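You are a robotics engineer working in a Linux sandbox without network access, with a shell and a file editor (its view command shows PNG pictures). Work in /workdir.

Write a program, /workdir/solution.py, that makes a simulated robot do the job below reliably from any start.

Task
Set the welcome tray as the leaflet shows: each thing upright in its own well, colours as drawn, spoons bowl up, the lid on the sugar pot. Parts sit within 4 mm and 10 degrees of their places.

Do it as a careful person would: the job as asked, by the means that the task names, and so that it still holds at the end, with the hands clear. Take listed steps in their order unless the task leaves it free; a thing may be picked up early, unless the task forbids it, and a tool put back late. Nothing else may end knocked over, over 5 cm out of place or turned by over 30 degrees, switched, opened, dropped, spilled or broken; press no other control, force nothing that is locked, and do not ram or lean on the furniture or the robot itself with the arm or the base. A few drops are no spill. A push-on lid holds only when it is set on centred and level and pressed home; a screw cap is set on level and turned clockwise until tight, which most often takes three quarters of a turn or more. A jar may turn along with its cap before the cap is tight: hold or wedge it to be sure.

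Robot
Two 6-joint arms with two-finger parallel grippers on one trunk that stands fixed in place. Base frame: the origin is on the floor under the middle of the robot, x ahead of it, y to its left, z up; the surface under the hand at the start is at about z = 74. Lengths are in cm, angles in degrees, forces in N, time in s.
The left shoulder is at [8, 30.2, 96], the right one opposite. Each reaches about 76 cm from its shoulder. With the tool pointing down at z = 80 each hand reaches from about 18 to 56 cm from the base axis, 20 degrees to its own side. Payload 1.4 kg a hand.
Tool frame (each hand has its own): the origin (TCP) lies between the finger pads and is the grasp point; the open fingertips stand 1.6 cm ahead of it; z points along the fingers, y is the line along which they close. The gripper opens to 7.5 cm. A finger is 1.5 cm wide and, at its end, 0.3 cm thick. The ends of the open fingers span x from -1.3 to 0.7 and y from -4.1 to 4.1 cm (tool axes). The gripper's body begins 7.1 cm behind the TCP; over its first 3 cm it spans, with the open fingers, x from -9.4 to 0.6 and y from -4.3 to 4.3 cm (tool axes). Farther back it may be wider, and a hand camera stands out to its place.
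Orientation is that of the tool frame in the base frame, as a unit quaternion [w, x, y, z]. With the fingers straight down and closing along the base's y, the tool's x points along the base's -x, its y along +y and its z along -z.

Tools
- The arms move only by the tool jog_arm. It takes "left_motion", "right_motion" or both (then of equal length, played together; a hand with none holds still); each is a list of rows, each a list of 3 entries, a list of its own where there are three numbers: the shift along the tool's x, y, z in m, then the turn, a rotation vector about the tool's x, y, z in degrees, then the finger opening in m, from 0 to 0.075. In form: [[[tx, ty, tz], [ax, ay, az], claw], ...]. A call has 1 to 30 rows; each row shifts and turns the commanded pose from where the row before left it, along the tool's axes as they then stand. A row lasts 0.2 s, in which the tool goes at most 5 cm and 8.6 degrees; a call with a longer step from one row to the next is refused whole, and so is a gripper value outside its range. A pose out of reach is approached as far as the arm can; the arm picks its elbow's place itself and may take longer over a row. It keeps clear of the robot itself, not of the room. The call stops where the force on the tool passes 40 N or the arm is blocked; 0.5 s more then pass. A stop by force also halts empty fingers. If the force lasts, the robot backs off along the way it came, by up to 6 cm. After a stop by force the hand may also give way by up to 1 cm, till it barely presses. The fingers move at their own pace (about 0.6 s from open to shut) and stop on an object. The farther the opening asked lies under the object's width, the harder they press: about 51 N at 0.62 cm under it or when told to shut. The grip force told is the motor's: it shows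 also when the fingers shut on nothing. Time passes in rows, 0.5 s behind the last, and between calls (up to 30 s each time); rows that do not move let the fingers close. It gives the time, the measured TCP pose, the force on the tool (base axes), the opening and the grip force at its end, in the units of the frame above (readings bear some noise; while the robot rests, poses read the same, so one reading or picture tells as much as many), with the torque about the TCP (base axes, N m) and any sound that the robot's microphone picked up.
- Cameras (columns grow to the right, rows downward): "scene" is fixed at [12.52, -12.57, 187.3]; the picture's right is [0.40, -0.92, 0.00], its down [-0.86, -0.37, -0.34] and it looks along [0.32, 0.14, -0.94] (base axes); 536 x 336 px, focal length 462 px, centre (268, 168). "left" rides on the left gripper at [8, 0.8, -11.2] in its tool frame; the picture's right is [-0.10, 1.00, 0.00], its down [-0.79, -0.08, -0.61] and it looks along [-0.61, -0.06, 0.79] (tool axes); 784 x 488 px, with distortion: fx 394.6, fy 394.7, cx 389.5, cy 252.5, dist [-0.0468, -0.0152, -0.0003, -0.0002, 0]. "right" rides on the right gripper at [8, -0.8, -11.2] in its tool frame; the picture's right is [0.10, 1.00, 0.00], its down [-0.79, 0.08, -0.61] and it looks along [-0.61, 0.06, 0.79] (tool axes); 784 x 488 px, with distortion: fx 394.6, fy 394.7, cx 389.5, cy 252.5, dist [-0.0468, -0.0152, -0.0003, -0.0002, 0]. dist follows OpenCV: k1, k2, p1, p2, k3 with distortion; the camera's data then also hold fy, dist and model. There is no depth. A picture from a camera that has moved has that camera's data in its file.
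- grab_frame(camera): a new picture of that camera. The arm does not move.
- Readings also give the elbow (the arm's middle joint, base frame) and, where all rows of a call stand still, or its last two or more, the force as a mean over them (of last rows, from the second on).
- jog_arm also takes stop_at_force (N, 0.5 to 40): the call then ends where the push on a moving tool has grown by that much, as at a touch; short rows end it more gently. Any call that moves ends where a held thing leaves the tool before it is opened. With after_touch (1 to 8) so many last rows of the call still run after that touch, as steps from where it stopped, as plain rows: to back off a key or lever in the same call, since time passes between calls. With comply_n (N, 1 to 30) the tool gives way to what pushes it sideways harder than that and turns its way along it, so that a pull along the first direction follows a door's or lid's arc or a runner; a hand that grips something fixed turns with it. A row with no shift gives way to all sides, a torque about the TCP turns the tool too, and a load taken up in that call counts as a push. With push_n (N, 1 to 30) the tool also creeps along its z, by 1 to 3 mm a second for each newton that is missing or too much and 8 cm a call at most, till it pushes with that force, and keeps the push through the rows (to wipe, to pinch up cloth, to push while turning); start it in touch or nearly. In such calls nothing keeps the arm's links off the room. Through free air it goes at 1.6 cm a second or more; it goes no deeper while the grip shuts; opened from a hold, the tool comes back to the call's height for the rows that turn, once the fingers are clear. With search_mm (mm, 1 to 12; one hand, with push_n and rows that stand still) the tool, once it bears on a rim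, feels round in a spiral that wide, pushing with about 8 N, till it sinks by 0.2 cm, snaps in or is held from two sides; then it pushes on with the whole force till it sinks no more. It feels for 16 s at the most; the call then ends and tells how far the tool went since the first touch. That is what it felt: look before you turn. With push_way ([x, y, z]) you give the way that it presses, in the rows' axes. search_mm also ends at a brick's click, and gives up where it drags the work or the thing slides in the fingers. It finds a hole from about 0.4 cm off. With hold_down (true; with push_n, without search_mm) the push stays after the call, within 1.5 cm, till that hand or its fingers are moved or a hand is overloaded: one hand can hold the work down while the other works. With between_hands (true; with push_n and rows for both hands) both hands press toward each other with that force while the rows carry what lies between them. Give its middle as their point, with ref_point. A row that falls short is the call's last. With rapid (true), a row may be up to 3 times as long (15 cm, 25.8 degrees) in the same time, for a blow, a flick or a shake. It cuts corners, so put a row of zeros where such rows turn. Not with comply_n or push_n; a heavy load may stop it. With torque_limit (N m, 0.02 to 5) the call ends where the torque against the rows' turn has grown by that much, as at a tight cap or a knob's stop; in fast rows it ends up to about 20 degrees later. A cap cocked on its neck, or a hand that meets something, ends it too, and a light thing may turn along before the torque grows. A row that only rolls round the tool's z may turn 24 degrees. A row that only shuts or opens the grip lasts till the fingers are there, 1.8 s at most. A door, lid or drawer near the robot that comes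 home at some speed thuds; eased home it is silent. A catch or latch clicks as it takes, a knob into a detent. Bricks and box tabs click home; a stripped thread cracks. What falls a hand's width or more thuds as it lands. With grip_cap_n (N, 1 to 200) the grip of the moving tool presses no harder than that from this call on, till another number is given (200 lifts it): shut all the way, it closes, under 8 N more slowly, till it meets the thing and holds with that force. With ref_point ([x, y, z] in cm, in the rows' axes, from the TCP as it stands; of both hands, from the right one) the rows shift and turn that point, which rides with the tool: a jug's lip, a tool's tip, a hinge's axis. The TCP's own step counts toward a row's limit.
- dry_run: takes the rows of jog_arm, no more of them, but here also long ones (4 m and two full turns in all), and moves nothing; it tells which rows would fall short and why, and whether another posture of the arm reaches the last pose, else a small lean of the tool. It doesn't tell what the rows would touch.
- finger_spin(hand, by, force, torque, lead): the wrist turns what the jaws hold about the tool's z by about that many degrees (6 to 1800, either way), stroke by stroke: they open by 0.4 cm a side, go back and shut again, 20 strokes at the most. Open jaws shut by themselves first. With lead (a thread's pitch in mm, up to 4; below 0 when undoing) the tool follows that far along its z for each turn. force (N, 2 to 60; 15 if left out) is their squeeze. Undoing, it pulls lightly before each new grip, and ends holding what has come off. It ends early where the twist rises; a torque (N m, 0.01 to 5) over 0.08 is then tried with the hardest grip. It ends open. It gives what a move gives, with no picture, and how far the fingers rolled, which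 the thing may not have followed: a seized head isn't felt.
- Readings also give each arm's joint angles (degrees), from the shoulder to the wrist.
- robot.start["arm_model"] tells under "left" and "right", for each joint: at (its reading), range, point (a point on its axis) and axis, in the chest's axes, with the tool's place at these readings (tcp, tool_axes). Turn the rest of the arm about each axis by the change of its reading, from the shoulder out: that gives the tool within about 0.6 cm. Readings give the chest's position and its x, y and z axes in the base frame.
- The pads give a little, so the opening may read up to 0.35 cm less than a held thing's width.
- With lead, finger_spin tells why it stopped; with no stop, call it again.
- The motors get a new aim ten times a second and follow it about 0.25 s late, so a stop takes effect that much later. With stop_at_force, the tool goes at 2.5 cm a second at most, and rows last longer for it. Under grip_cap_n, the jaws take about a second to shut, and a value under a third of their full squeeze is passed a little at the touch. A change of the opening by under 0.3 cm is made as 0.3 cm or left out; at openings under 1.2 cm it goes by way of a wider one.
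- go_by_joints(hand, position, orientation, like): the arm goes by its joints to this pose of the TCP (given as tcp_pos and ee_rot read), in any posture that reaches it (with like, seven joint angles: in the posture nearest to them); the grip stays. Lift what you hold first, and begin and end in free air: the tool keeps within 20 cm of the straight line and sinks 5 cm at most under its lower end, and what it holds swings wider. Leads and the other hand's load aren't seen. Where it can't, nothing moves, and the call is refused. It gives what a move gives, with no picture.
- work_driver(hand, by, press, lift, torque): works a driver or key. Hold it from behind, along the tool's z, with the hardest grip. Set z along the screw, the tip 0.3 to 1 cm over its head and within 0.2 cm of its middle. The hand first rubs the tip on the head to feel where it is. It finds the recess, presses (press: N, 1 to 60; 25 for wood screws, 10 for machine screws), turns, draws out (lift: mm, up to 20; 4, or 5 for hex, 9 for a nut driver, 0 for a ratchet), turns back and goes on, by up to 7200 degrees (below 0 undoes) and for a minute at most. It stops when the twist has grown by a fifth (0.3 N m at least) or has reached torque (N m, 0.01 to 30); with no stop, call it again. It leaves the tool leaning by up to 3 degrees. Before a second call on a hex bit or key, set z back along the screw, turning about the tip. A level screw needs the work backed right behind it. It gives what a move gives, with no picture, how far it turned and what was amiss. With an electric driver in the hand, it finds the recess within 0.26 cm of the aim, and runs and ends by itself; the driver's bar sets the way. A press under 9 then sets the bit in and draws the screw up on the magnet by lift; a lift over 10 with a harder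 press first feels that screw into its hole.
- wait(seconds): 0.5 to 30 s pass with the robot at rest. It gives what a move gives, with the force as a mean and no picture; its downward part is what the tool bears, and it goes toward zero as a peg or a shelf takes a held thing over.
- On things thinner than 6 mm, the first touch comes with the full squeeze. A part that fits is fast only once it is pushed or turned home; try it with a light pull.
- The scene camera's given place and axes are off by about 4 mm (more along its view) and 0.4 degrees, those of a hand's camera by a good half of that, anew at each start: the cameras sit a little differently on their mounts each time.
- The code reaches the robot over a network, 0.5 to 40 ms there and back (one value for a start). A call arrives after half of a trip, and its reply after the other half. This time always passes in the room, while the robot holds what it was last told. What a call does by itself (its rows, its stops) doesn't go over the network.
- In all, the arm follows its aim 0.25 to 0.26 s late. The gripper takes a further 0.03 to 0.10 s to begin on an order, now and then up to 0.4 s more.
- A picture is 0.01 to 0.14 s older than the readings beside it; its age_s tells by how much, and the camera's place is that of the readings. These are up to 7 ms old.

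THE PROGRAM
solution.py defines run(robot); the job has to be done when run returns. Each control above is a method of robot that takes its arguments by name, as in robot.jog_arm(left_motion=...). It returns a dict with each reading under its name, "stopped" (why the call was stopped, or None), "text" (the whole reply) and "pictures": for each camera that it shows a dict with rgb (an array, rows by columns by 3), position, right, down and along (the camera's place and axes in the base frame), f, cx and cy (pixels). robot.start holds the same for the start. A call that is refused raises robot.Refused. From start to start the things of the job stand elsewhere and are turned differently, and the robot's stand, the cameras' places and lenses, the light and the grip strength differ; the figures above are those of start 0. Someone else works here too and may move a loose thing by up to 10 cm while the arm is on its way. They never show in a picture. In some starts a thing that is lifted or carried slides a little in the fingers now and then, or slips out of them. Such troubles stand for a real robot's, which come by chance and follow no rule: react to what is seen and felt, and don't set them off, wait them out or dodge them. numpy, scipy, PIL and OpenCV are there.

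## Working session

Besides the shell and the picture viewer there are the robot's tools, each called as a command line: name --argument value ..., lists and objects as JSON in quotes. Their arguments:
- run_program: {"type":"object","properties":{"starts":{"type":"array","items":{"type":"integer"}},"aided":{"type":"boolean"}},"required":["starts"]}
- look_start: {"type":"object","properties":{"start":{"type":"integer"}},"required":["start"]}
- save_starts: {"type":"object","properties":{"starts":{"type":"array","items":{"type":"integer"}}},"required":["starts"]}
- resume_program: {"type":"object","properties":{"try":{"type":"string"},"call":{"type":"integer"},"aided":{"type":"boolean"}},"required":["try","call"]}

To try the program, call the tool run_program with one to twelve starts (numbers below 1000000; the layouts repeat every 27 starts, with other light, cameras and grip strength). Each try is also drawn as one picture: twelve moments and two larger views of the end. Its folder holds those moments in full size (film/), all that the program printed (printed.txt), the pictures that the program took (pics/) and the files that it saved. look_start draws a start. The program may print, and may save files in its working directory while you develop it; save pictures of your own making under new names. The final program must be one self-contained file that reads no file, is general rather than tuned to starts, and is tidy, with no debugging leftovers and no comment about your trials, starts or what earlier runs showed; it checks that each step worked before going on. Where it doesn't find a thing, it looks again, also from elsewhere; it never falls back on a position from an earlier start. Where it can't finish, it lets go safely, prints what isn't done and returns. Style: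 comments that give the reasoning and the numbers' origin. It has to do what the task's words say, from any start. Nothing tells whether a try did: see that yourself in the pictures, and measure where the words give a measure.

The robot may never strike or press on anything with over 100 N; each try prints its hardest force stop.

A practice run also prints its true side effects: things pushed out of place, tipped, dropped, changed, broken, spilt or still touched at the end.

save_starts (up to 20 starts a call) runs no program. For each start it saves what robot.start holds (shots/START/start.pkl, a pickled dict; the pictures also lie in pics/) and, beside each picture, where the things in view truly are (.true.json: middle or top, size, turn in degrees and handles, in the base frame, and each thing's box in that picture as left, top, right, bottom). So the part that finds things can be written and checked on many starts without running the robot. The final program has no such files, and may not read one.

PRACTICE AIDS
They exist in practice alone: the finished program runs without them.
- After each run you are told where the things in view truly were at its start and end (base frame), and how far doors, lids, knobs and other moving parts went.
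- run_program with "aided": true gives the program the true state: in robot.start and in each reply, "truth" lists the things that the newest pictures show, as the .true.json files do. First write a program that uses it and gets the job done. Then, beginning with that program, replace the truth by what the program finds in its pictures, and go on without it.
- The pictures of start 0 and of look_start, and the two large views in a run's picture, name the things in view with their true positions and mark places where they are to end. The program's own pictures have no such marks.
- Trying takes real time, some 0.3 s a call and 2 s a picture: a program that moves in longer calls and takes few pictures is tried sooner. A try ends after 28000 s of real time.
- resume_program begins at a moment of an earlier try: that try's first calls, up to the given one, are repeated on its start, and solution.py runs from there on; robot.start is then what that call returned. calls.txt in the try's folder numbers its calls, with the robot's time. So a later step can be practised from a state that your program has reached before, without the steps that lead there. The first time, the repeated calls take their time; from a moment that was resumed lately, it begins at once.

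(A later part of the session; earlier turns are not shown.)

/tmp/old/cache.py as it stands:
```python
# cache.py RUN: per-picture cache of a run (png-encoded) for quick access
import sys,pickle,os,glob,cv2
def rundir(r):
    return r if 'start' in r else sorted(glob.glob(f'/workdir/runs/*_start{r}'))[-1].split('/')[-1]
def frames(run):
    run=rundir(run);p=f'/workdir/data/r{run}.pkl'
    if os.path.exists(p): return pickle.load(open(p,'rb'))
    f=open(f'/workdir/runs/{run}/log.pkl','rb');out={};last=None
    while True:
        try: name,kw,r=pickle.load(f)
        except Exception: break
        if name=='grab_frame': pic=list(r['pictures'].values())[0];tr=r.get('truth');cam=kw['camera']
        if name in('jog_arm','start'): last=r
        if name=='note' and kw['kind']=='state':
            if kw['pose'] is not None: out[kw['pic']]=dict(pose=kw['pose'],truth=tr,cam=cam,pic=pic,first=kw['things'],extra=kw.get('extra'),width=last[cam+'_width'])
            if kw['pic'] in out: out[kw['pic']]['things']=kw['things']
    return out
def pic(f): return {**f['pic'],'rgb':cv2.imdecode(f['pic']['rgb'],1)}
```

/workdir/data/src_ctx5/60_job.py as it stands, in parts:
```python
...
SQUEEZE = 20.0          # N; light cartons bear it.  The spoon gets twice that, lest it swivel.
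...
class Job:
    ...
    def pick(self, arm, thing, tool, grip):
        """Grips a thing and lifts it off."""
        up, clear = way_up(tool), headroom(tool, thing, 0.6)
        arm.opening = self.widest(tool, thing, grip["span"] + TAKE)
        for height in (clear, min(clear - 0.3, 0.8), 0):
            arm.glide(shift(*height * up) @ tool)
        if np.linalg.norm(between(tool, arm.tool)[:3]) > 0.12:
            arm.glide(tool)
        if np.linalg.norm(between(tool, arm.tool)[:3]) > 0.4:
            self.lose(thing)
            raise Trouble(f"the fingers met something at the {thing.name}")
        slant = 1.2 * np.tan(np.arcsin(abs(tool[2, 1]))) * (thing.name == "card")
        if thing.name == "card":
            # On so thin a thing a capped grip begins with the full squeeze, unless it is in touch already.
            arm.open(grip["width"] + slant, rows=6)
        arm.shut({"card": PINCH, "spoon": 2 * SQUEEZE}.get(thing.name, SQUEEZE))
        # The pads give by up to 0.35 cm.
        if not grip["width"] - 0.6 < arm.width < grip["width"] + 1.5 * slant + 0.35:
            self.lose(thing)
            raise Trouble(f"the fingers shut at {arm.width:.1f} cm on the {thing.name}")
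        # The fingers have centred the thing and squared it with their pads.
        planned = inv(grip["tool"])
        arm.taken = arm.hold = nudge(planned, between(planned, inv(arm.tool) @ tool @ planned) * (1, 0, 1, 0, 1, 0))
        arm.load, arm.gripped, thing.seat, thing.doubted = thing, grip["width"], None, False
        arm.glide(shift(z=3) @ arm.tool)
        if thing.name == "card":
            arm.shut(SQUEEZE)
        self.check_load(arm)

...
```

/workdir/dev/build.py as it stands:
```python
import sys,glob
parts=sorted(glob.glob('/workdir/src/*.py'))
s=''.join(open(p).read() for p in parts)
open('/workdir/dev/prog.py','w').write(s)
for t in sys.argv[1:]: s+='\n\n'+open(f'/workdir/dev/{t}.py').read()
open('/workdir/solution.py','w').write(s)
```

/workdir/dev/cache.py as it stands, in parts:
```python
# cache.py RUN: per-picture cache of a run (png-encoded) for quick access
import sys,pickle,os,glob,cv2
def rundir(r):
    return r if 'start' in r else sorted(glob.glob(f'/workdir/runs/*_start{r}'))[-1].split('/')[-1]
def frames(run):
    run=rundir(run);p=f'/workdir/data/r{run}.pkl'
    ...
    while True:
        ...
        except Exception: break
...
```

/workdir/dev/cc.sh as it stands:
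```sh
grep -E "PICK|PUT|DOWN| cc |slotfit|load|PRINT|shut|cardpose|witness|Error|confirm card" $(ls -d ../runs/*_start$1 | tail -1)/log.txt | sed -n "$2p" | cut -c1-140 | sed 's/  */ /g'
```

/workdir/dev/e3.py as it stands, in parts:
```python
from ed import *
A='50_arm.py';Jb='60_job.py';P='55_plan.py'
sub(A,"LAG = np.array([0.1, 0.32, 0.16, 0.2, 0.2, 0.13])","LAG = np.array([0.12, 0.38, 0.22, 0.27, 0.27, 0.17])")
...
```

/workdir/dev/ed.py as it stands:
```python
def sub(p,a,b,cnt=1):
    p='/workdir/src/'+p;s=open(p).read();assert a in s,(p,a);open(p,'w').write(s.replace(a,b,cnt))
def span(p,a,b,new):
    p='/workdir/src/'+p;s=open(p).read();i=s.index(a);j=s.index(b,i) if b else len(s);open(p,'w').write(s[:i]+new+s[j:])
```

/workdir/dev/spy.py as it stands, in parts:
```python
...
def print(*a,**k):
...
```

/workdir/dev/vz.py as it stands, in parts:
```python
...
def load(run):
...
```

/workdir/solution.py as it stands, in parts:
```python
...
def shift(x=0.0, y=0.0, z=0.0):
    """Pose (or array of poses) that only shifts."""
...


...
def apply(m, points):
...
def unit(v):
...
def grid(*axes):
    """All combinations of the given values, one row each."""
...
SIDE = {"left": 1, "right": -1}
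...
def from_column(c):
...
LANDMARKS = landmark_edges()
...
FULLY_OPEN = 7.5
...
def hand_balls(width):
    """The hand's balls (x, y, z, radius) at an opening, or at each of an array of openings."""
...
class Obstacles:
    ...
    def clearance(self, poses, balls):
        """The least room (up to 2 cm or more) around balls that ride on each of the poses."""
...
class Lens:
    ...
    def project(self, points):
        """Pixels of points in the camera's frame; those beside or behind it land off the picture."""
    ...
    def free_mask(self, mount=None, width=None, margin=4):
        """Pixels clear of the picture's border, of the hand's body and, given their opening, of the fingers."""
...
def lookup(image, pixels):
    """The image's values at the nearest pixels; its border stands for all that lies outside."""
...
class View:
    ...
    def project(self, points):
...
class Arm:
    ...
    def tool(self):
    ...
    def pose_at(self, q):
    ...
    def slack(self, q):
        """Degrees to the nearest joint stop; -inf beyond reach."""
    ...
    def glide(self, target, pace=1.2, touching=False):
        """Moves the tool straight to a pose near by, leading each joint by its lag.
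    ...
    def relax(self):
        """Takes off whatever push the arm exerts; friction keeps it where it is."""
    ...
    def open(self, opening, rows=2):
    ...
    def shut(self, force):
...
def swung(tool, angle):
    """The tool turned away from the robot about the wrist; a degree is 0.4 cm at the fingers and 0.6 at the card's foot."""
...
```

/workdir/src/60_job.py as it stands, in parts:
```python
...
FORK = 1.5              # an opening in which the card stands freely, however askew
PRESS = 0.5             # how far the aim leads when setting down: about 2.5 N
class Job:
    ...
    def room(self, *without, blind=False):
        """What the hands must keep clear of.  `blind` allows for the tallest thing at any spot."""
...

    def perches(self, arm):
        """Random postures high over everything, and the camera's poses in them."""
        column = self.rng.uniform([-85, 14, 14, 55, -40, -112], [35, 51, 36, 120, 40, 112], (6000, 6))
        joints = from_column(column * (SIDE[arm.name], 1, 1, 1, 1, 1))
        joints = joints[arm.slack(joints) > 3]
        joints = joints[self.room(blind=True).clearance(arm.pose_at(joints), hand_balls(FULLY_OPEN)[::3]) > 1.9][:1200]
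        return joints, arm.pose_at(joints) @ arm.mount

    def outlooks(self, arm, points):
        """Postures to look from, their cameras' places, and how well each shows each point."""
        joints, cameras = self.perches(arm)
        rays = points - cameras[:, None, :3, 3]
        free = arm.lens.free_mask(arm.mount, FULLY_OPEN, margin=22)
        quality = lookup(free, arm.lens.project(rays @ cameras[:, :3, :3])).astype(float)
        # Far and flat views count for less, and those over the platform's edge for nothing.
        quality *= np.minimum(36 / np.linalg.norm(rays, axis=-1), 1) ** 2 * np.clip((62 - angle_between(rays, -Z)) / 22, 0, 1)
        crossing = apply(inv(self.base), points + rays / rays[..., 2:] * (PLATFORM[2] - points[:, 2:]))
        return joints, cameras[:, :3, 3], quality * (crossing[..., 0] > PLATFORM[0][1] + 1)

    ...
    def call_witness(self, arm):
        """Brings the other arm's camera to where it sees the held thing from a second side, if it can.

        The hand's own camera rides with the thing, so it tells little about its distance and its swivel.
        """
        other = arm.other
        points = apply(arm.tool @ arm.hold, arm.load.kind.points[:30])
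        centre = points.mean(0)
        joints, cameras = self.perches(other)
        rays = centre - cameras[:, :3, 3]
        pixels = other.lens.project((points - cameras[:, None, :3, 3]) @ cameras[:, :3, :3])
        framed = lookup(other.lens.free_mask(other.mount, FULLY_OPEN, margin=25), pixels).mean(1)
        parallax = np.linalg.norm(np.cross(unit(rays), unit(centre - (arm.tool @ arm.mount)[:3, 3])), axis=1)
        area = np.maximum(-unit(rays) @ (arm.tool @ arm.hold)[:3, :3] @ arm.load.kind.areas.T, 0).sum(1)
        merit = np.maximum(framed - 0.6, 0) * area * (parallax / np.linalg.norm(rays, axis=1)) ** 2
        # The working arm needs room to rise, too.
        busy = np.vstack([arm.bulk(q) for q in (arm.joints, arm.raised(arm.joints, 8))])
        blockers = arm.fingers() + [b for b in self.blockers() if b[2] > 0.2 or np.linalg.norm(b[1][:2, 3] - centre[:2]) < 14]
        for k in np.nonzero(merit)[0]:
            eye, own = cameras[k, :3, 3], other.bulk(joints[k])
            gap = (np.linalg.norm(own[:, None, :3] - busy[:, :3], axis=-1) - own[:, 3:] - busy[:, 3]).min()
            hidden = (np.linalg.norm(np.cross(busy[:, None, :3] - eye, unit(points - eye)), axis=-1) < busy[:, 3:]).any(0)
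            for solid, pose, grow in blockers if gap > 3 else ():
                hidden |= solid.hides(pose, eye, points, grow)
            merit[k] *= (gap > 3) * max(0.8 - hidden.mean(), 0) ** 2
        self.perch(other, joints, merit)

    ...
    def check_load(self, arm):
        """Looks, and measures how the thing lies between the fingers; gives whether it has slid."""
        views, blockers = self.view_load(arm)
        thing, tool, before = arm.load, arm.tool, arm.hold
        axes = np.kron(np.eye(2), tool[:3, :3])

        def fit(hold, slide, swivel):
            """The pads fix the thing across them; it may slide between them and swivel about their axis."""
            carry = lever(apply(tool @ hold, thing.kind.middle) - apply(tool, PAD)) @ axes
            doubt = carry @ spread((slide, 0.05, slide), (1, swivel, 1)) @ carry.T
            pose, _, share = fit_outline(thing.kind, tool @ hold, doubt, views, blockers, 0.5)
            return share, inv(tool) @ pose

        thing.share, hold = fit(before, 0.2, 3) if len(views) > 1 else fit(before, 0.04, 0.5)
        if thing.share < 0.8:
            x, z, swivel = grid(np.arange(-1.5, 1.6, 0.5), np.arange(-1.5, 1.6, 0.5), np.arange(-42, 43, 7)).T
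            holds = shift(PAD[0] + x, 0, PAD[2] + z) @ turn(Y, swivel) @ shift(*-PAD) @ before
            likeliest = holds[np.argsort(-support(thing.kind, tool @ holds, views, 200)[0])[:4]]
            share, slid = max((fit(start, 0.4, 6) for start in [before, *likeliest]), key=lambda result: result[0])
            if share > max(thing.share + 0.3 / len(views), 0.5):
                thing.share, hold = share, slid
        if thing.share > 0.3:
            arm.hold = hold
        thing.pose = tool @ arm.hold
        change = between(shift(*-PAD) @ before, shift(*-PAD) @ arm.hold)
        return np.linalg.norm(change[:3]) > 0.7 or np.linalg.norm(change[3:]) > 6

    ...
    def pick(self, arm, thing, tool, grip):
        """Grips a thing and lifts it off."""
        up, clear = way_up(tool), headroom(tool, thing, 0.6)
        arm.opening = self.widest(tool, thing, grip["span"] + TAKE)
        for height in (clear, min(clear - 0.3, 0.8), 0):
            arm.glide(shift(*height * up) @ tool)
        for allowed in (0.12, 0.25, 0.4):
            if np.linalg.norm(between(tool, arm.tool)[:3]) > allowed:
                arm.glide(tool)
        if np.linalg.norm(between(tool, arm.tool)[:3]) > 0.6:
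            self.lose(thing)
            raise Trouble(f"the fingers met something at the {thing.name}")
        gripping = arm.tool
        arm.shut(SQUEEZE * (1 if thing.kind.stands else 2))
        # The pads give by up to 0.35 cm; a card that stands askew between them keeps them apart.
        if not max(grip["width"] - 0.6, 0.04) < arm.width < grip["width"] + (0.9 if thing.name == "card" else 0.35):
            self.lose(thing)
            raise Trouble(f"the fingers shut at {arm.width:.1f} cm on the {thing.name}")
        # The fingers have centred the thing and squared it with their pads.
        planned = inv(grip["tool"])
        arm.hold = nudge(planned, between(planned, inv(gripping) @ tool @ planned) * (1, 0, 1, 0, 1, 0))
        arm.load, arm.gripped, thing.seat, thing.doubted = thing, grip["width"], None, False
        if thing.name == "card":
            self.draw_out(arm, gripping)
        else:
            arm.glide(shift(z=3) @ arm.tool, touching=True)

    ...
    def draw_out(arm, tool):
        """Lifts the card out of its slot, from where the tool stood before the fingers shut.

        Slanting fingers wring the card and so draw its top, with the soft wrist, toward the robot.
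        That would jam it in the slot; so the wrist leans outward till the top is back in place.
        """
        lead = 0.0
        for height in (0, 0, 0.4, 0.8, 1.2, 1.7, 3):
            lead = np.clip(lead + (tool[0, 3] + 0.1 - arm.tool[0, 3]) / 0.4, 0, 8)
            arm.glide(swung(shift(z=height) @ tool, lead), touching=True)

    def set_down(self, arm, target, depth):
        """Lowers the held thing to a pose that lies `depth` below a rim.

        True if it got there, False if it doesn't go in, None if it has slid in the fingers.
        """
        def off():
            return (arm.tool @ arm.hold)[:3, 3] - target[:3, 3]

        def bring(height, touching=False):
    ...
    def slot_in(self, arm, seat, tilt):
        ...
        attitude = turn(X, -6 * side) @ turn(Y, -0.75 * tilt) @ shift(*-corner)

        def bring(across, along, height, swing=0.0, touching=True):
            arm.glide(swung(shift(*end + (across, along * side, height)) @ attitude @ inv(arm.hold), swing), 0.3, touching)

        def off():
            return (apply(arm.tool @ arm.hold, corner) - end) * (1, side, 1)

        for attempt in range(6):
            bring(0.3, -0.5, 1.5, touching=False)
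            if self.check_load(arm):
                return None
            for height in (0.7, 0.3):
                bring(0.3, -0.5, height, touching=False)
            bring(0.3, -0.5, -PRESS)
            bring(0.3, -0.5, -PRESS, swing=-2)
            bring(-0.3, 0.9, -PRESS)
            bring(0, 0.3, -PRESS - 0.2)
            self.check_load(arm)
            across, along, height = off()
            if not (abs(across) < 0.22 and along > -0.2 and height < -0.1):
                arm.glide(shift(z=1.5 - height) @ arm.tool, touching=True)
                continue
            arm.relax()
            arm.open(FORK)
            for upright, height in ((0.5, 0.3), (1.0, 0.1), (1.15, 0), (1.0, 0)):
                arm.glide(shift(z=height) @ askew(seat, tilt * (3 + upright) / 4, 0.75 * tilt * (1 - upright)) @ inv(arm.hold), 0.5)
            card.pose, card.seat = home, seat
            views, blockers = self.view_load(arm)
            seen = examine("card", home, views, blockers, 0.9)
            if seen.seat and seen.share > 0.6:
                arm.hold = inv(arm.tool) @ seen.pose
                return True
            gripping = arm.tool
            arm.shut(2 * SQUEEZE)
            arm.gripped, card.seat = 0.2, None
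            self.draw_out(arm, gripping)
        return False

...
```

```bash
cd /workdir/dev; grep " pic " ../runs/026_start8/log.txt | awk '$1>=113 && $1<=124'; python ov.py 026_start8 -30:card:7.5 30:card:7.5 32:card:7.5 -29:card:7.5 29:card:7.5 31:card:7.5; python - <<'EOF'
from cache import *
F=frames('026_start8')
for k,f in F.items():
    if k>24 and k<40: print(k,len(f['truth'] or []),[t for t in f['truth'] or [] if 'card' in t['name']])
EOF
bash cc.sh 2 1,60
```

```text
 114   pic 29 right 246/0.96 d0.09,0.19
 115   pic 30 left 47/0.82 d0.03,0.05
 122   pic 31 right 226/0.98 d0.10,0.10
 123   pic 32 left 50/0.85 d0.01,0.02
25 16 []
26 16 []
27 16 []
28 16 []
29 16 []
30 16 []
31 16 []
32 16 []
33 16 []
34 16 []
35 16 []
36 16 []
37 16 []
38 16 []
39 16 []
 85 confirm card True card 2 c0.43 s0.65 d0.07 [ 9.11 -36.74 80.91] 
 89 PICK card right [ 9.11 -36.74 80.91] lean 12 w0.2 site [ 0. 0. 10.3] [ -17. 50. -31. 69. 13. -107.]
 101 shut (40.0,) 0.1 35.3
 102 cc aim [ 9.51 -37.06 86.62] is [ 8.66 -37.05 86.76] w 0.12 f 36.1
 103 cc aim [ 9.92 -37.06 86.68] is [ 8.7 -37.02 86.79] w 0.12 f 36.6
 104 cc aim [ 10.28 -37.06 87.14] is [ 8.79 -37.04 86.79] w 0.13 f 37.0
 105 cc aim [ 10.55 -37.06 87.58] is [ 8.92 -37.04 87.08] w 0.13 f 37.2
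 106 cc aim [ 10.69 -37.06 88.01] is [ 8.93 -37.03 87.39] w 0.14 f 37.5
 107 cc aim [ 10.81 -37.06 88.53] is [ 9. -37.02 87.86] w 0.14 f 37.5
 108 cc aim [ 10.86 -37.06 89.84] is [ 10.43 -37.14 89.74] w 0.11 f 35.9
 112 witness dist 32 angle 81 slant 67 cpu 0.4
 112 PUT [10.25 2. 76.5 ] 0.9 lean 15 [ 29. 53. -36. 55. 3. -61.]
 113 cc aim [0.3 0.5 1.5] is [0.26 0.44 1.12] w 0.1 f 36.0
 115 load s0.64 w0.1 dh [-0.01 -0.01 -0.01 -0.07 -0.45 0.06] foot [10.55 2.46 78.99] 
 115 cc seen [0.2 0.49 1.09] [ 6.18 -10.8 -0.67]
 116 cc aim [0.3 0.5 0.7] is [0.35 0.55 0.74] w 0.1 f 35.2
 117 cc aim [0.3 0.5 0.3] is [0.35 0.5 0.26] w 0.1 f 35.5
 118 cc aim [ 0.3 0.5 -0.5] is [0.38 0.48 0.22] w 0.1 f 35.2
 119 cc aim [-0.88 0.5 -0.71] is [0.16 0.53 0.16] w 0.11 f 35.4
 120 cc aim [-0.3 -0.9 -0.5] is [0.36 0.26 0.22] w 0.1 f 35.7
 121 cc aim [ 0. -0.3 -0.7] is [0.45 0.26 0.18] w 0.1 f 35.9
 123 load s0.66 w0.1 dh [-0.02 -0. -0.01 0. 0.15 0.05] foot [10.71 2.29 78.26] 
 123 cc seen [0.42 0.32 0.3 ] [ 7.03 -12.15 -0.04]
 124 cc aim [0.42 0.32 1.5 ] is [0.39 0.24 1.48] w 0.1 f 35.9
 125 cc aim [0.3 0.5 1.5] is [0.32 0.17 1.35] w 0.1 f 35.5
 127 load s0.77 w0.1 dh [-0.1 0.02 0.06 -0.18 -0.61 -0.18] foot [10.68 2.27 79.19] 
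 127 cc seen [0.34 0.3 1.28] [ 6.22 -10.95 -0.44]
 128 cc aim [0.3 0.5 0.7] is [0.28 0.33 0.55] w 0.1 f 35.5
 129 cc aim [0.3 0.5 0.3] is [0.32 0.56 0.68] w 0.1 f 35.5
 130 cc aim [ 0.3 0.5 -0.5] is [0.52 0.59 0.16] w 0.1 f 35.7
 131 cc aim [-0.88 0.5 -0.72] is [0.29 0.69 0.13] w 0.11 f 35.8
 132 cc aim [-0.3 -0.9 -0.5] is [0.41 0.53 0.16] w 0.1 f 35.6
 133 cc aim [ 0. -0.3 -0.7] is [0.58 0.24 0.17] w 0.1 f 35.4
 135 load s0.74 w0.1 dh [-0.05 -0.02 0.06 0.09 -0. 0.03] foot [10.91 2.34 78.15] 
 135 cc seen [0.59 0.37 0.18] [ 7.07 -12.7 -0.47]
 136 cc aim [0.59 0.37 1.5 ] is [0.49 0.37 1.27] w 0.1 f 35.8
 137 cc aim [0.3 0.5 1.5] is [0.26 0.34 1.27] w 0.1 f 35.8
 139 load s0.79 w0.1 dh [0.09 0.01 0.04 0.05 0.38 0.12] foot [10.67 2.16 79.14] 
 139 cc seen [0.27 0.19 1.26] [ 5.73 -11.27 -1.13]
 140 cc aim [0.3 0.5 0.7] is [0.23 0.52 0.64] w 0.1 f 35.4
 141 cc aim [0.3 0.5 0.3] is [0.27 0.62 0.25] w 0.1 f 35.7
 142 cc aim [ 0.3 0.5 -0.5] is [0.48 0.69 0.11] w 0.1 f 36.2
 143 cc aim [-0.88 0.5 -0.71] is [0.26 0.8 0.06] w 0.11 f 35.2
 144 cc aim [-0.3 -0.9 -0.5] is [0.23 0.23 0.09] w 0.1 f 36.2
 145 cc aim [ 0. -0.3 -0.7] is [0.3 0.22 0.1 ] w 0.1 f 35.2
 147 load s0.81 w0.1 dh [-0.04 -0. 0.21 0.27 0.07 -0.01] foot [10.67 2.32 77.93] 
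 147 cc seen [ 0.33 0.35 -0.02] [ 6.68 -12.4 -0.58]
 148 cc aim [0.33 0.35 1.5 ] is [0.33 0.46 1.48] w 0.1 f 35.0
 149 cc aim [0.3 0.5 1.5] is [0.37 0.32 1.67] w 0.1 f 36.0
 151 load s0.88 w0.1 dh [ 0.07 0.01 -0.01 -0.12 0.32 0.05] foot [10.71 2.16 79.5 ] 
 151 cc seen [0.36 0.19 1.65] [ 5.51 -11.42 -0.64]
 152 cc aim [0.3 0.5 0.7] is [0.39 0.49 0.74] w 0.1 f 35.4
 153 cc aim [0.3 0.5 0.3] is [0.37 0.68 0.37] w 0.1 f 35.6
 154 cc aim [ 0.3 0.5 -0.5] is [ 0.38 0.61 -0.04] w 0.1 f 35.7
 155 cc aim [-0.89 0.5 -0.71] is [ 0.17 0.71 -0.07] w 0.11 f 36.2
 156 cc aim [-0.3 -0.9 -0.5] is [-0.16 -0.1 -0.28] w 0.1 f 35.9
 157 cc aim [ 0. -0.3 -0.7] is [-0. -0.06 -0.67] w 0.1 f 35.7
 159 load s0.76 w0.1 dh [-0.05 0.01 0.02 0.01 0.04 0.03] foot [10.31 2. 77.29] 
 159 cc seen [-0.02 0.03 -0.63] [ 6.4 -11.36 -0.41]
 162 cc aim [ 1.18 -0. -0.41] is [ 1.13 -0.18 -0.52] w 1.5 f 0.1
```

View /tmp/a.png

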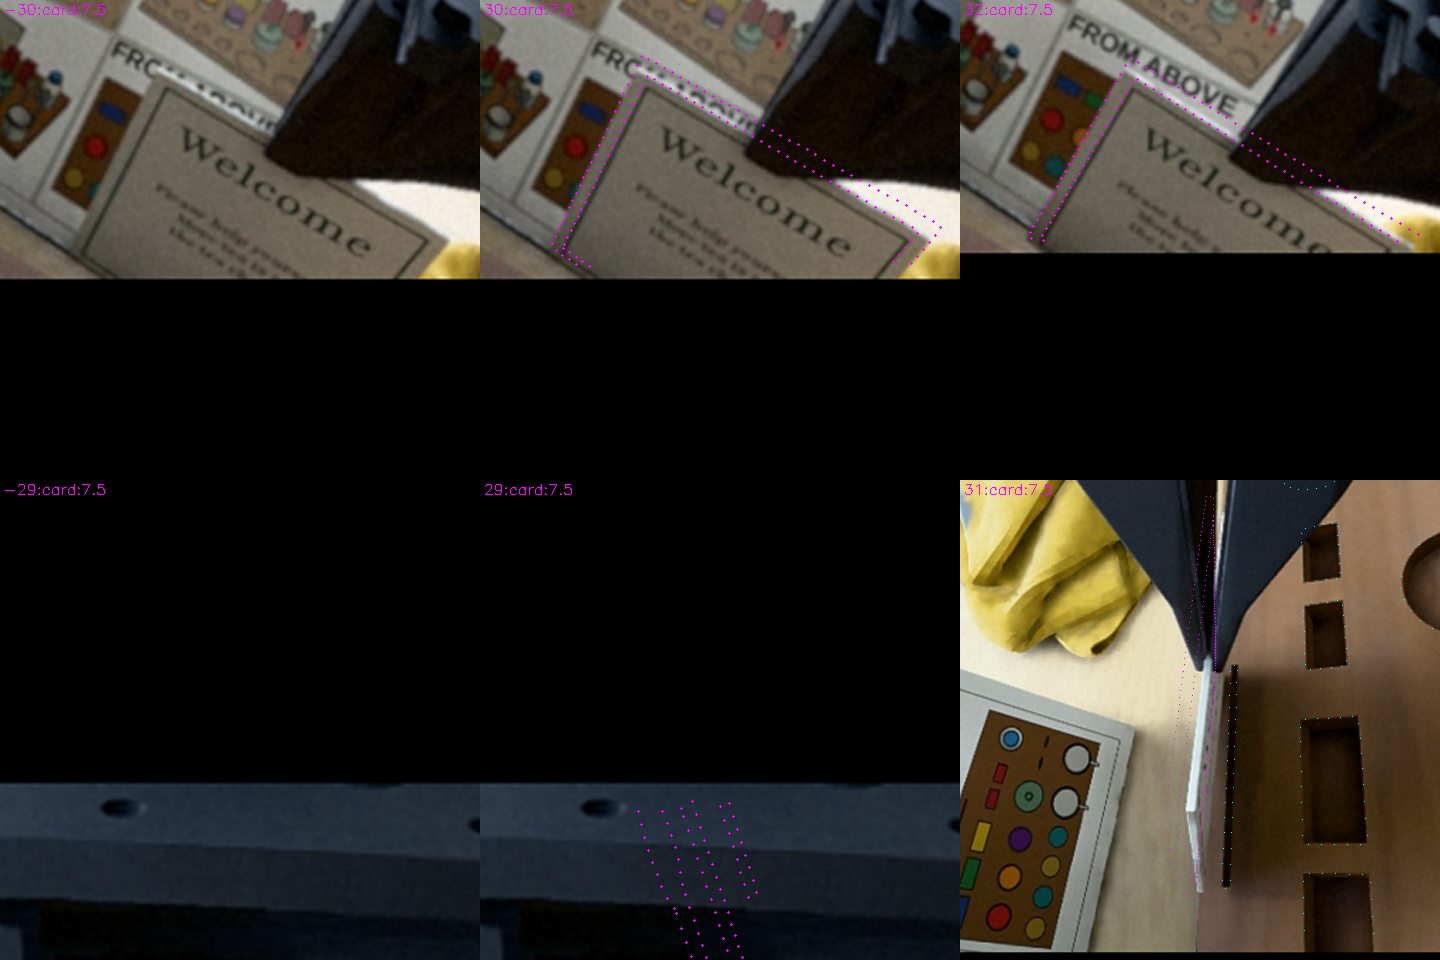

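```bash
cd /workdir/dev; cat > /tmp/e1.py <<'EOF'
from ed import *
span('60_job.py','''    def perches''','''    def outlooks''','''    def perches(self, arm, count):
        """Random postures high over everything, and the camera's poses in them."""
        column = self.rng.uniform([-85, 14, 14, 55, -40, -112], [35, 51, 36, 120, 40, 112], (4 * count, 6))
        joints = from_column(column * (SIDE[arm.name], 1, 1, 1, 1, 1))
        joints = joints[arm.slack(joints) > 3]
        joints = joints[self.room(blind=True).clearance(arm.pose_at(joints), hand_balls(FULLY_OPEN)[::3]) > 1.9][:count]
        return joints, arm.pose_at(joints) @ arm.mount

''')
sub('60_job.py','joints, cameras = self.perches(arm)','joints, cameras = self.perches(arm, 1200)')
span('60_job.py','''        points = apply(arm.tool @ arm.hold, arm.load.kind.points[:30])''','''        # The working arm needs room''','''        points = apply(arm.tool @ arm.hold, arm.load.kind.points[:30])
        centre = points.mean(0)
        joints, cameras = self.perches(other, 6000)
        free = other.lens.free_mask(other.mount, FULLY_OPEN, margin=15)

        def framed(spots):
            return lookup(free, other.lens.project((spots - cameras[:, None, :3, 3]) @ cameras[:, :3, :3])).mean(1)

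        # The thing has to be in the picture now and once it is down, and so should be some landmarks.
        rays = centre - cameras[:, :3, 3]
        parallax = np.linalg.norm(np.cross(unit(rays), unit(centre - (arm.tool @ arm.mount)[:3, 3])), axis=1)
        area = np.maximum(-unit(rays) @ (arm.tool @ arm.hold)[:3, :3] @ arm.load.kind.areas.T, 0).sum(1)
        merit = (framed(np.r_[points, points - 3.5 * Z]) ** 8 * np.clip(framed(LANDMARKS[::20, :3]), 0.05, 0.3) * area
                 * (parallax / np.maximum(np.linalg.norm(rays, axis=1), 25)) ** 2)
        merit[np.argsort(-merit)[500:]] = 0
''')
sub('60_job.py','''        thing.share, hold = fit(before, 0.2, 3) if len(views) > 1 else fit(before, 0.04, 0.5)
''','''        # The card's edges are easily mistaken for the border that is printed 0.4 cm inside them.
        starts = before @ shift(*grid([0], (0, -0.4, 0.4), (0, -0.4, 0.4, -0.8)).T)[:12 if thing.name == "card" else 1]
        thing.share, hold = max((fit(start, 0.2, 3) if len(views) > 1 else fit(start, 0.04, 0.5) for start in starts), key=lambda result: result[0])
''')
sub('60_job.py','arm.shut(SQUEEZE * (1 if thing.kind.stands else 2))','arm.shut(SQUEEZE * (2 if thing.name == "spoon" else 1))')
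span('60_job.py','''        lead = 0.0
''','''    def set_down''','''        lead, heights = 0.0, [0.4, 0.8, 1.2, 1.7, 2.3, 3]
        while heights:
            drawn = tool[0, 3] - arm.tool[0, 3]
            height = heights.pop(0) if drawn < 0.4 or lead > 11 or len(heights) < 6 else 0
            lead = np.clip(lead + drawn / 0.4, 0, 12)
            arm.glide(swung(shift(z=height) @ tool, lead), touching=True)
        arm.shut(2 * SQUEEZE)

''')
span('60_job.py','''        for attempt in range(6):
            bring(0.3''','''            arm.relax()
            arm.open(FORK)''','''        for attempt in range(6):
            bring(0.1, -0.4, 1.5, touching=False)
            if self.check_load(arm):
                return None
            for height in (0.8, 0.4, 0.2):
                bring(0.1, -0.4, height, touching=False)
            bring(0.1, -0.4, -0.4)
            # The wrist is so soft that the corner slides only when the hand has gone a centimetre or two ahead.
            for ahead in (0.3, 0.7, 1.1, 1.5, 1.9):
                if off()[2] > -0.2 and off()[0] > -0.3:
                    bring(-ahead, -0.4, -0.3, swing=-3)
                    bring(0, -0.4, -0.6)
            across, _, height = off()
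            if height < -0.2:
                bring(across - 0.4, 2, height)
                bring(0, 0.2, height - PRESS)
                self.check_load(arm)
            across, along, height = off()
            if not (abs(across) < 0.25 and along > -0.2 and height < -0.1):
                arm.glide(shift(z=1.5 - height) @ arm.tool, touching=True)
                continue
''')
sub('60_job.py','''            arm.shut(2 * SQUEEZE)
            arm.gripped, card.seat''','''            arm.shut(SQUEEZE)
            arm.gripped, card.seat''')
EOF
PYTHONPATH=. python /tmp/e1.py; cat > res.sh <<'EOF'
# res.sh RUN N [again] [budget]: build for resume
python build.py rec spy ${5:-xc}; echo "_RES='/workdir/runs/$1/job_$2.pk';_AGAIN=${3:-1};_CB=${4:-200}" >> ../solution.py
EOF
ls ../runs/026_start*/*.pk; bash res.sh 026_start8 86; python -c "import prog"
```

```text
../runs/026_start2/job_243.pk
../runs/026_start2/job_85.pk
../runs/026_start8/job_86.pk
```

resume_program --try "026_start8" --call 86

```text
start 8: the program ran to its end; ended at 133 s after 0 calls; force stops 0; side effects: none; picture: runs/027_start8/film.png
truly, at the start (base frame, cm): blue tea carton middle [63.8, 14.9, 78.4], turned 59.0 degrees; green tea carton middle [61.5, 31.5, 78.4], turned -90.0 degrees; yellow tea carton middle [61.5, 23.7, 78.4], turned -90.0 degrees; shortbread packet middle [47.4, 34.6, 79.0], turned 84.0 degrees; shortbread packet middle [55.1, 22.8, 79.0], turned 49.0 degrees; small milk bottle middle [50.8, 16.4, 79.8], turned 82.0 degrees; mini red jam jar middle [46.5, 24.9, 77.4], turned 85.0 degrees; mini orange jam jar middle [45.0, 16.5, 77.4], turned -90.0 degrees; mini purple jam jar middle [42.7, 33.2, 77.4], turned -94.0 degrees; gold coffee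 capsule middle [36.0, 9.0, 76.7], turned 66.0 degrees; teal coffee capsule middle [35.0, 2.4, 76.7], turned -2.0 degrees; gold coffee capsule middle [53.6, 30.5, 76.7], turned -8.0 degrees; teal coffee capsule middle [36.5, -5.3, 76.7], turned 21.0 degrees; blue rimmed cup middle [38.7, -30.7, 78.1], turned -172.0 degrees; coffee spoon middle [62.4, -30.2, 80.9], turned -90.0 degrees; blue rimmed cup middle [45.2, -40.6, 78.1], turned 154.0 degrees
truly, at the end (base frame, cm): blue tea carton middle [63.8, 14.9, 78.4], turned 59.0 degrees; green tea carton middle [61.5, 31.5, 78.4], turned -90.0 degrees; yellow tea carton middle [61.5, 23.7, 78.4], turned -90.0 degrees; shortbread packet middle [47.4, 34.6, 79.0], turned 84.0 degrees; shortbread packet middle [55.1, 22.8, 79.0], turned 49.0 degrees; small milk bottle middle [50.8, 16.4, 79.8], turned 82.0 degrees; mini red jam jar middle [46.5, 24.9, 77.4], turned 85.0 degrees; mini orange jam jar middle [45.0, 16.5, 77.4], turned -90.0 degrees; mini purple jam jar middle [42.7, 33.2, 77.4], turned -94.0 degrees; gold coffee capsule middle [36.0, 9.0, 76.7], turned 66.0 degrees; teal coffee capsule middle [35.0, 2.4, 76.7], turned -2.0 degrees; gold coffee capsule middle [53.6, 30.5, 76.7], turned -8.0 degrees; teal coffee capsule middle [36.5, -5.3, 76.7], turned 21.0 degrees; blue rimmed cup middle [38.7, -30.7, 78.1], turned -172.0 degrees; coffee spoon middle [62.4, -30.2, 80.9], turned -90.0 degrees; blue rimmed cup middle [45.2, -40.6, 78.1], turned 154.0 degrees
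Error
```

```bash
cd /workdir; cat runs/027_start8/log.txt | head -50; ls runs | tail -5; cat dev/spy.py; cat dev/xc.py; cat dev/res.sh; cat dev/rec.py
```

```text
   0 Traceback (most recent call last):
  File "solution.py", line 2467, in run
    try: _run(_G.R)
         ~~~~^^^^^^
  File "solution.py", line 2366, in run
    job = Job(robot)
  File "solution.py", line 2412, in g
    r=f(self,*a,**k)
  File "solution.py", line 1750, in __init__
    self.arms = [Arm(robot, name, self.base) for name in ("right", "left")]
                 ~~~^^^^^^^^^^^^^^^^^^^^^^^^
  File "solution.py", line 1225, in __init__
    picture = robot.start["pictures"][name]
              ~~~~~~~~~~~~~~~~~~~~~~~^^^^^^
KeyError: 'right'

   0 END cpu 4
025_start2
025_start8
026_start2
026_start8
027_start8
# ---- dev logging
import traceback as _tb
np.set_printoptions(precision=2,suppress=True,linewidth=200)
_NAME={'blue tea carton':'blue tea','green tea carton':'green tea','yellow tea carton':'yellow tea','shortbread packet':'shortbread','small milk bottle':'milk','mini red jam jar':'red jam','mini orange jam jar':'orange jam','mini purple jam jar':'purple jam','gold coffee capsule':'gold capsule','teal coffee capsule':'teal capsule','blue rimmed cup':'cup','coffee spoon':'spoon','green sugar pot':'pot','sugar pot lid':'lid','welcome card':'card'}
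class _G: f=None; R=None; J=None; o=None; pic=0; al=[]; troubles=0; budget=2200; maxtr=14
class _Abort(BaseException): pass
def _log(*a): _print(f'{_G.R.n:4d}',*a,file=_G.f,flush=True)
_print=print
def print(*a,**k):
    _log('PRINT',*a); _G.troubles+=1
    if str(a[0]).startswith(('Not done','The tray')): _print(*a,**k)
def _wrap(cls,name,after=None,before=None):
    f=getattr(cls,name)
    def g(self,*a,**k):
        b=before(self,*a,**k) if before else None
        r=f(self,*a,**k)
        if after: after(self,r,b,*a,**k)
        return r
    setattr(cls,name,g)
def _truth(th):
    T=_G.R.truth
    if not T: return ''
    if _G.o is None:
        sp=[t for t in _G.R.start['truth'] if t['name']=='coffee spoon']
        if not sp: return ''
        s=max(sp,key=lambda t:t['centre'][1])
        _G.o=np.array([round((s['centre'][0]-2.4)/5)*5+2.4-9.55+.3,round((s['centre'][1]+.2)/5)*5-.2+23.0-.27,0])
    c=[t for t in T if _NAME.get(t['name'])==th.name]
    if not c: return ''
    p=th.centre+(1.05*th.pose[:3,0] if th.name=='cup' else 0)
    t=min(c,key=lambda t:np.linalg.norm(t['centre']-_G.o-p))
    return f"err{p-(t['centre']-_G.o)} tilt {angle_between(th.pose[:3,2],Z):.0f}/{t['tilt']}"
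_align=align
def align(view,guess,doubt,blockers,tries=1):
    r=_align(view,guess,doubt,blockers,tries); _G.al.append(f'{r[1]}/{r[2]:.2f} d{np.linalg.norm(between(guess,view.pose)[:3]):.2f},{np.linalg.norm(between(guess,view.pose)[3:]):.2f}'); return r
def _snap(view=None):
    _G.R.note('state',pic=_G.pic,pose=None if view is None else view.pose,things=[(t.name,t.pose,t.seat) for t in _G.J.things],extra=None if view is None else dict(free=np.packbits(view.free),wf=np.packbits(view.with_fingers),arms={a.name:dict(tool=a.tool,width=a.width,hold=a.hold,load=_G.J.things.index(a.load) if a.load in _G.J.things else None,parked=a.parked,mat=a.mat_rgb) for a in _G.J.arms},base=_G.J.base,o=_G.o))
def _a_look(arm,v,b,*a):
    _G.pic+=1; v.pic=_G.pic; _log('  pic',_G.pic,arm.name,*_G.al); _snap(v)
_wrap(Arm,'look',_a_look,lambda *a:_G.al.clear())
_wrap(Arm,'glide',lambda arm,r,b,t,*a,**k:_log('   glide',b,'miss',between(t,arm.tool)[:3],f'{np.linalg.norm(between(t,arm.tool)[3:]):.1f}',(arm.tool@arm.hold)[:3,3] if arm.load else ''),lambda arm,t,*a,**k:between(arm.tool,t)[:3])
_wrap(Arm,'stir',lambda arm,r,b,x:_log('   stir',x,(arm.tool@arm.hold)[:3,3]))
_wrap(Arm,'shut',lambda arm,r,b,*f:_log('  shut',f,arm.width,arm.reply[arm.name+'_finger_force']))
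_wrap(Arm,'allows',lambda arm,r,b,p:None if r else _log('  REFUSED',arm.name,p[-1],arm.pose_at(p[-1])[:3,3]))
_wrap(Arm,'find_fingers',lambda arm,r,b,v:_log('mount',arm.mount[:3,3]-arm.given_mount[:3,3],arm.calibration.state[:24]))
_examine=examine
def examine(*a,**k):
    _G.seen=_examine(*a,**k); return _G.seen
def _a_conf(J,r,b,th,views):
    s=_G.seen
    if s: _log('  confirm',th.name,r,th.seat or '',f'c{s.colour:.2f} s{s.share:.2f} d{np.linalg.norm(s.centre-b):.2f}',th.centre if th.seat else '',_truth(th)); _snap()
def _b_conf(J,th,v):
    _G.seen=None; return th.centre
_wrap(Job,'confirm',_a_conf,_b_conf)
def _a_load(J,r,b,arm,**k):
    m=shift(*arm.load.kind.middle); _log('  load','SLID' if r else '',f's{arm.load.share:.2f} w{arm.width} dh',between(b@m,arm.hold@m),'foot',arm.load.pose[:3,3],_truth(arm.load)); _snap()
_wrap(Job,'check_load',_a_load,lambda J,arm,**k:arm.hold)
_lean=lambda T:np.degrees(np.arctan2(-T[2,0],-T[2,2]))
_wrap(Job,'approach',None,lambda J,arm,th,pose,g:_log('PICK',th.name,arm.name,th.centre,f"lean {_lean(pose@g['tool']):.0f} w{g['width']} site",apply(g['tool'],np.array([-.2,0,.6])),arm.solve(pose@g['tool']).round()))
_wrap(Job,'set_down',lambda J,r,b,arm,t,d:_log(' DOWN',r,(arm.tool@arm.hold)[:3,3]-t[:3,3]),lambda J,arm,t,d:_log(' PUT',t[:3,3],d,f'lean {_lean(t@inv(arm.hold)):.0f}',arm.solve(t@inv(arm.hold)).round()))
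def _check(*a):
    if _G.R.n>_G.budget or _G.troubles>_G.maxtr: raise _Abort()
_wrap(Job,'fulfil',None,lambda J,s:None if J.placed(s) else _log('=====',s,f'cpu {_tm.process_time():.0f}'))
_wrap(Job,'advance',None,_check)
_wrap(Job,'search',lambda J,r,b:(_log('SEARCHED, missing',J.missing),_snap()),lambda J:(_check(),_log('SEARCH',J.missing)))
_wrap(Job,'survey',lambda J,r,b:([_log(' found',t.name,t.seat or '',t.centre,f"c{t.colour:.2f} s{t.share:.2f}",_truth(t)) for t in J.things],_snap()))
_wrap(Job,'__init__',lambda J,*a:setattr(_G,'J',J))
_run=run
def run(robot):
    _G.R=Rec(robot); _G.f=open('log.txt','w')
    try: _run(_G.R)
    except _Abort: _log('ABORT'); _print('aborted')
    except Exception: _log(_tb.format_exc()); _print('Error')
    _log('END',f'cpu {_tm.process_time():.0f}')
_wrap(Job,'slot_in',lambda J,r,b,arm,s,t:_log(' DOWN',r,(arm.tool@arm.hold)[:3,3]-SEATS[s][0][:3,3]),lambda J,arm,s,t:_log(' PUT',SEATS[s][0][:3,3],SEATS[s][1],f'lean {t:.0f}',arm.solve(askew(s,t)@inv(arm.hold)).round()))

def _a_wit(J,r,b,arm):
    c=apply(arm.tool@arm.hold,arm.load.kind.middle);e=[c-(a.tool@a.mount)[:3,3] for a in (arm,arm.other)]
    _log('  witness','NONE' if arm.other.parked else f'dist {np.linalg.norm(e[1]):.0f} angle {angle_between(*e):.0f} slant {angle_between(e[1],-Z):.0f}',f'cpu {_tm.process_time()-b:.1f}')
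_wrap(Job,'call_witness',_a_wit,lambda *a:_tm.process_time())
# ---- saved states for resume_program
_AF=('play','read','aim','dragged','width','opening','given_mount','mount','mat_rgb','parked','foot_in_base')
def _save(J,step):
    _pk.dump(dict(step=step,n=_G.R.n,pic=_G.pic,o=_G.o,base=J.base,rng=J.rng,last=J.last_seen,things=[(t.name,t.pose,t.seat,t.doubted) for t in J.things],
        arms=[(dict(a.calibration.__dict__),{k:getattr(a,k) for k in _AF},a.lens.__dict__) for a in J.arms]),open(f'job_{_G.R.n}.pk','wb'))
_wrap(Job,'fulfil',None,lambda J,s:None if J.placed(s) else _save(J,s))
def _restore(J,path):
    S=_pk.load(open(path,'rb')); _G.R.n,_G.pic,_G.o=S['n'],S['pic'],S['o']; J.base,J.rng,J.last_seen=S['base'],S['rng'],S['last']
    for n,p,s,d in S['things']:
        J.things.append(Thing(n,p,s)); J.things[-1].doubted=d
    for a,(c,f,l) in zip(J.arms,S['arms']):
        a.calibration.__dict__.update(c); a.__dict__.update(f); a.lens.__dict__.update(l); a.reply=_G.R.start
    return S['step']
# only the card, several times
def _work(J):
    if _RES: _restore(J,_RES)
    else: J.locate_tray(); J.survey()
    _G.maxtr=6; _G.budget=_G.R.n+_CB
    J.fulfil('card')
    for k in range(_AGAIN):
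        if J.placed('card'):
            _log('===== again')
            try: J.advance('card',[])
            except Trouble as t:
                print(t); J.recover(); J.fulfil('card')
    raise _Abort()
Job.work=_work
_RES=None;_AGAIN=1;_CB=250
_ex=examine
def examine(name,g,v,b,reach=.5,known=False):
    r=_ex(name,g,v,b,reach,known)
    if name=='card' and _G.J.arms[0].load: _log('  slotfit',between(SEATS['card'][0],r.pose),r.seat,f's{r.share:.2f}')
    return r
def _cn(arm,T): return apply(T@arm.hold,np.array([-.1,4.5*SIDE[arm.name],0]))-(10.25,2+4.5*SIDE[arm.name],77.4)
def _a_gl(arm,r,b,t,*a,**k):
    if arm.load and arm.load.name=='card':
        near=abs(arm.tool[1,3])<15
        _log('     cc','aim',_cn(arm,t) if near else t[:3,3],'is',_cn(arm,arm.tool) if near else arm.tool[:3,3],'w',arm.width,'f',arm.reply[arm.name+'_finger_force'])
_wrap(Arm,'glide',_a_gl)
_wrap(Job,'check_load',lambda J,r,b,arm:_log('     cc seen',_cn(arm,arm.tool),between(np.eye(4),arm.load.pose)[3:]))
_wrap(Job,'confirm',lambda J,r,b,th,v:_log('     cardpose',between(SEATS['card'][0],_G.seen.pose)) if th.name=='card' and _G.seen and th.seat!='card 2' else None)
# res.sh RUN N [again] [budget]: build for resume
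python build.py rec spy ${5:-xc}; echo "_RES='/workdir/runs/$1/job_$2.pk';_AGAIN=${3:-1};_CB=${4:-200}" >> ../solution.py
import pickle as _pk, time as _tm
class Rec:
    """dev: logs every call"""
    def __init__(s, robot):
        s.r=robot; s.start=robot.start; s.Refused=robot.Refused; s.f=open('log.pkl','wb'); s.n=0
        s.dump(('start',{},robot.start)); s.truth=robot.start.get('truth')
    def dump(s,e):
        name,kw,r=e
        r=dict(r)
        if r.get('pictures'):
            r['pictures']={k:{**p,'rgb':cv2.imencode('.png',np.ascontiguousarray(p['rgb']),[cv2.IMWRITE_PNG_COMPRESSION,1])[1]} for k,p in r['pictures'].items()}
        _pk.dump((name,kw,r),s.f); s.f.flush()
    def note(s,name,**kw): s.dump(('note',dict(kind=name,**kw),{}))
    def __getattr__(s,name):
        f=getattr(s.r,name)
        def g(**kw):
            r=f(**kw); s.n+=1; s.dump((name,kw,r))
            if r.get('truth'): s.truth=r['truth']
            return r
        return g
```

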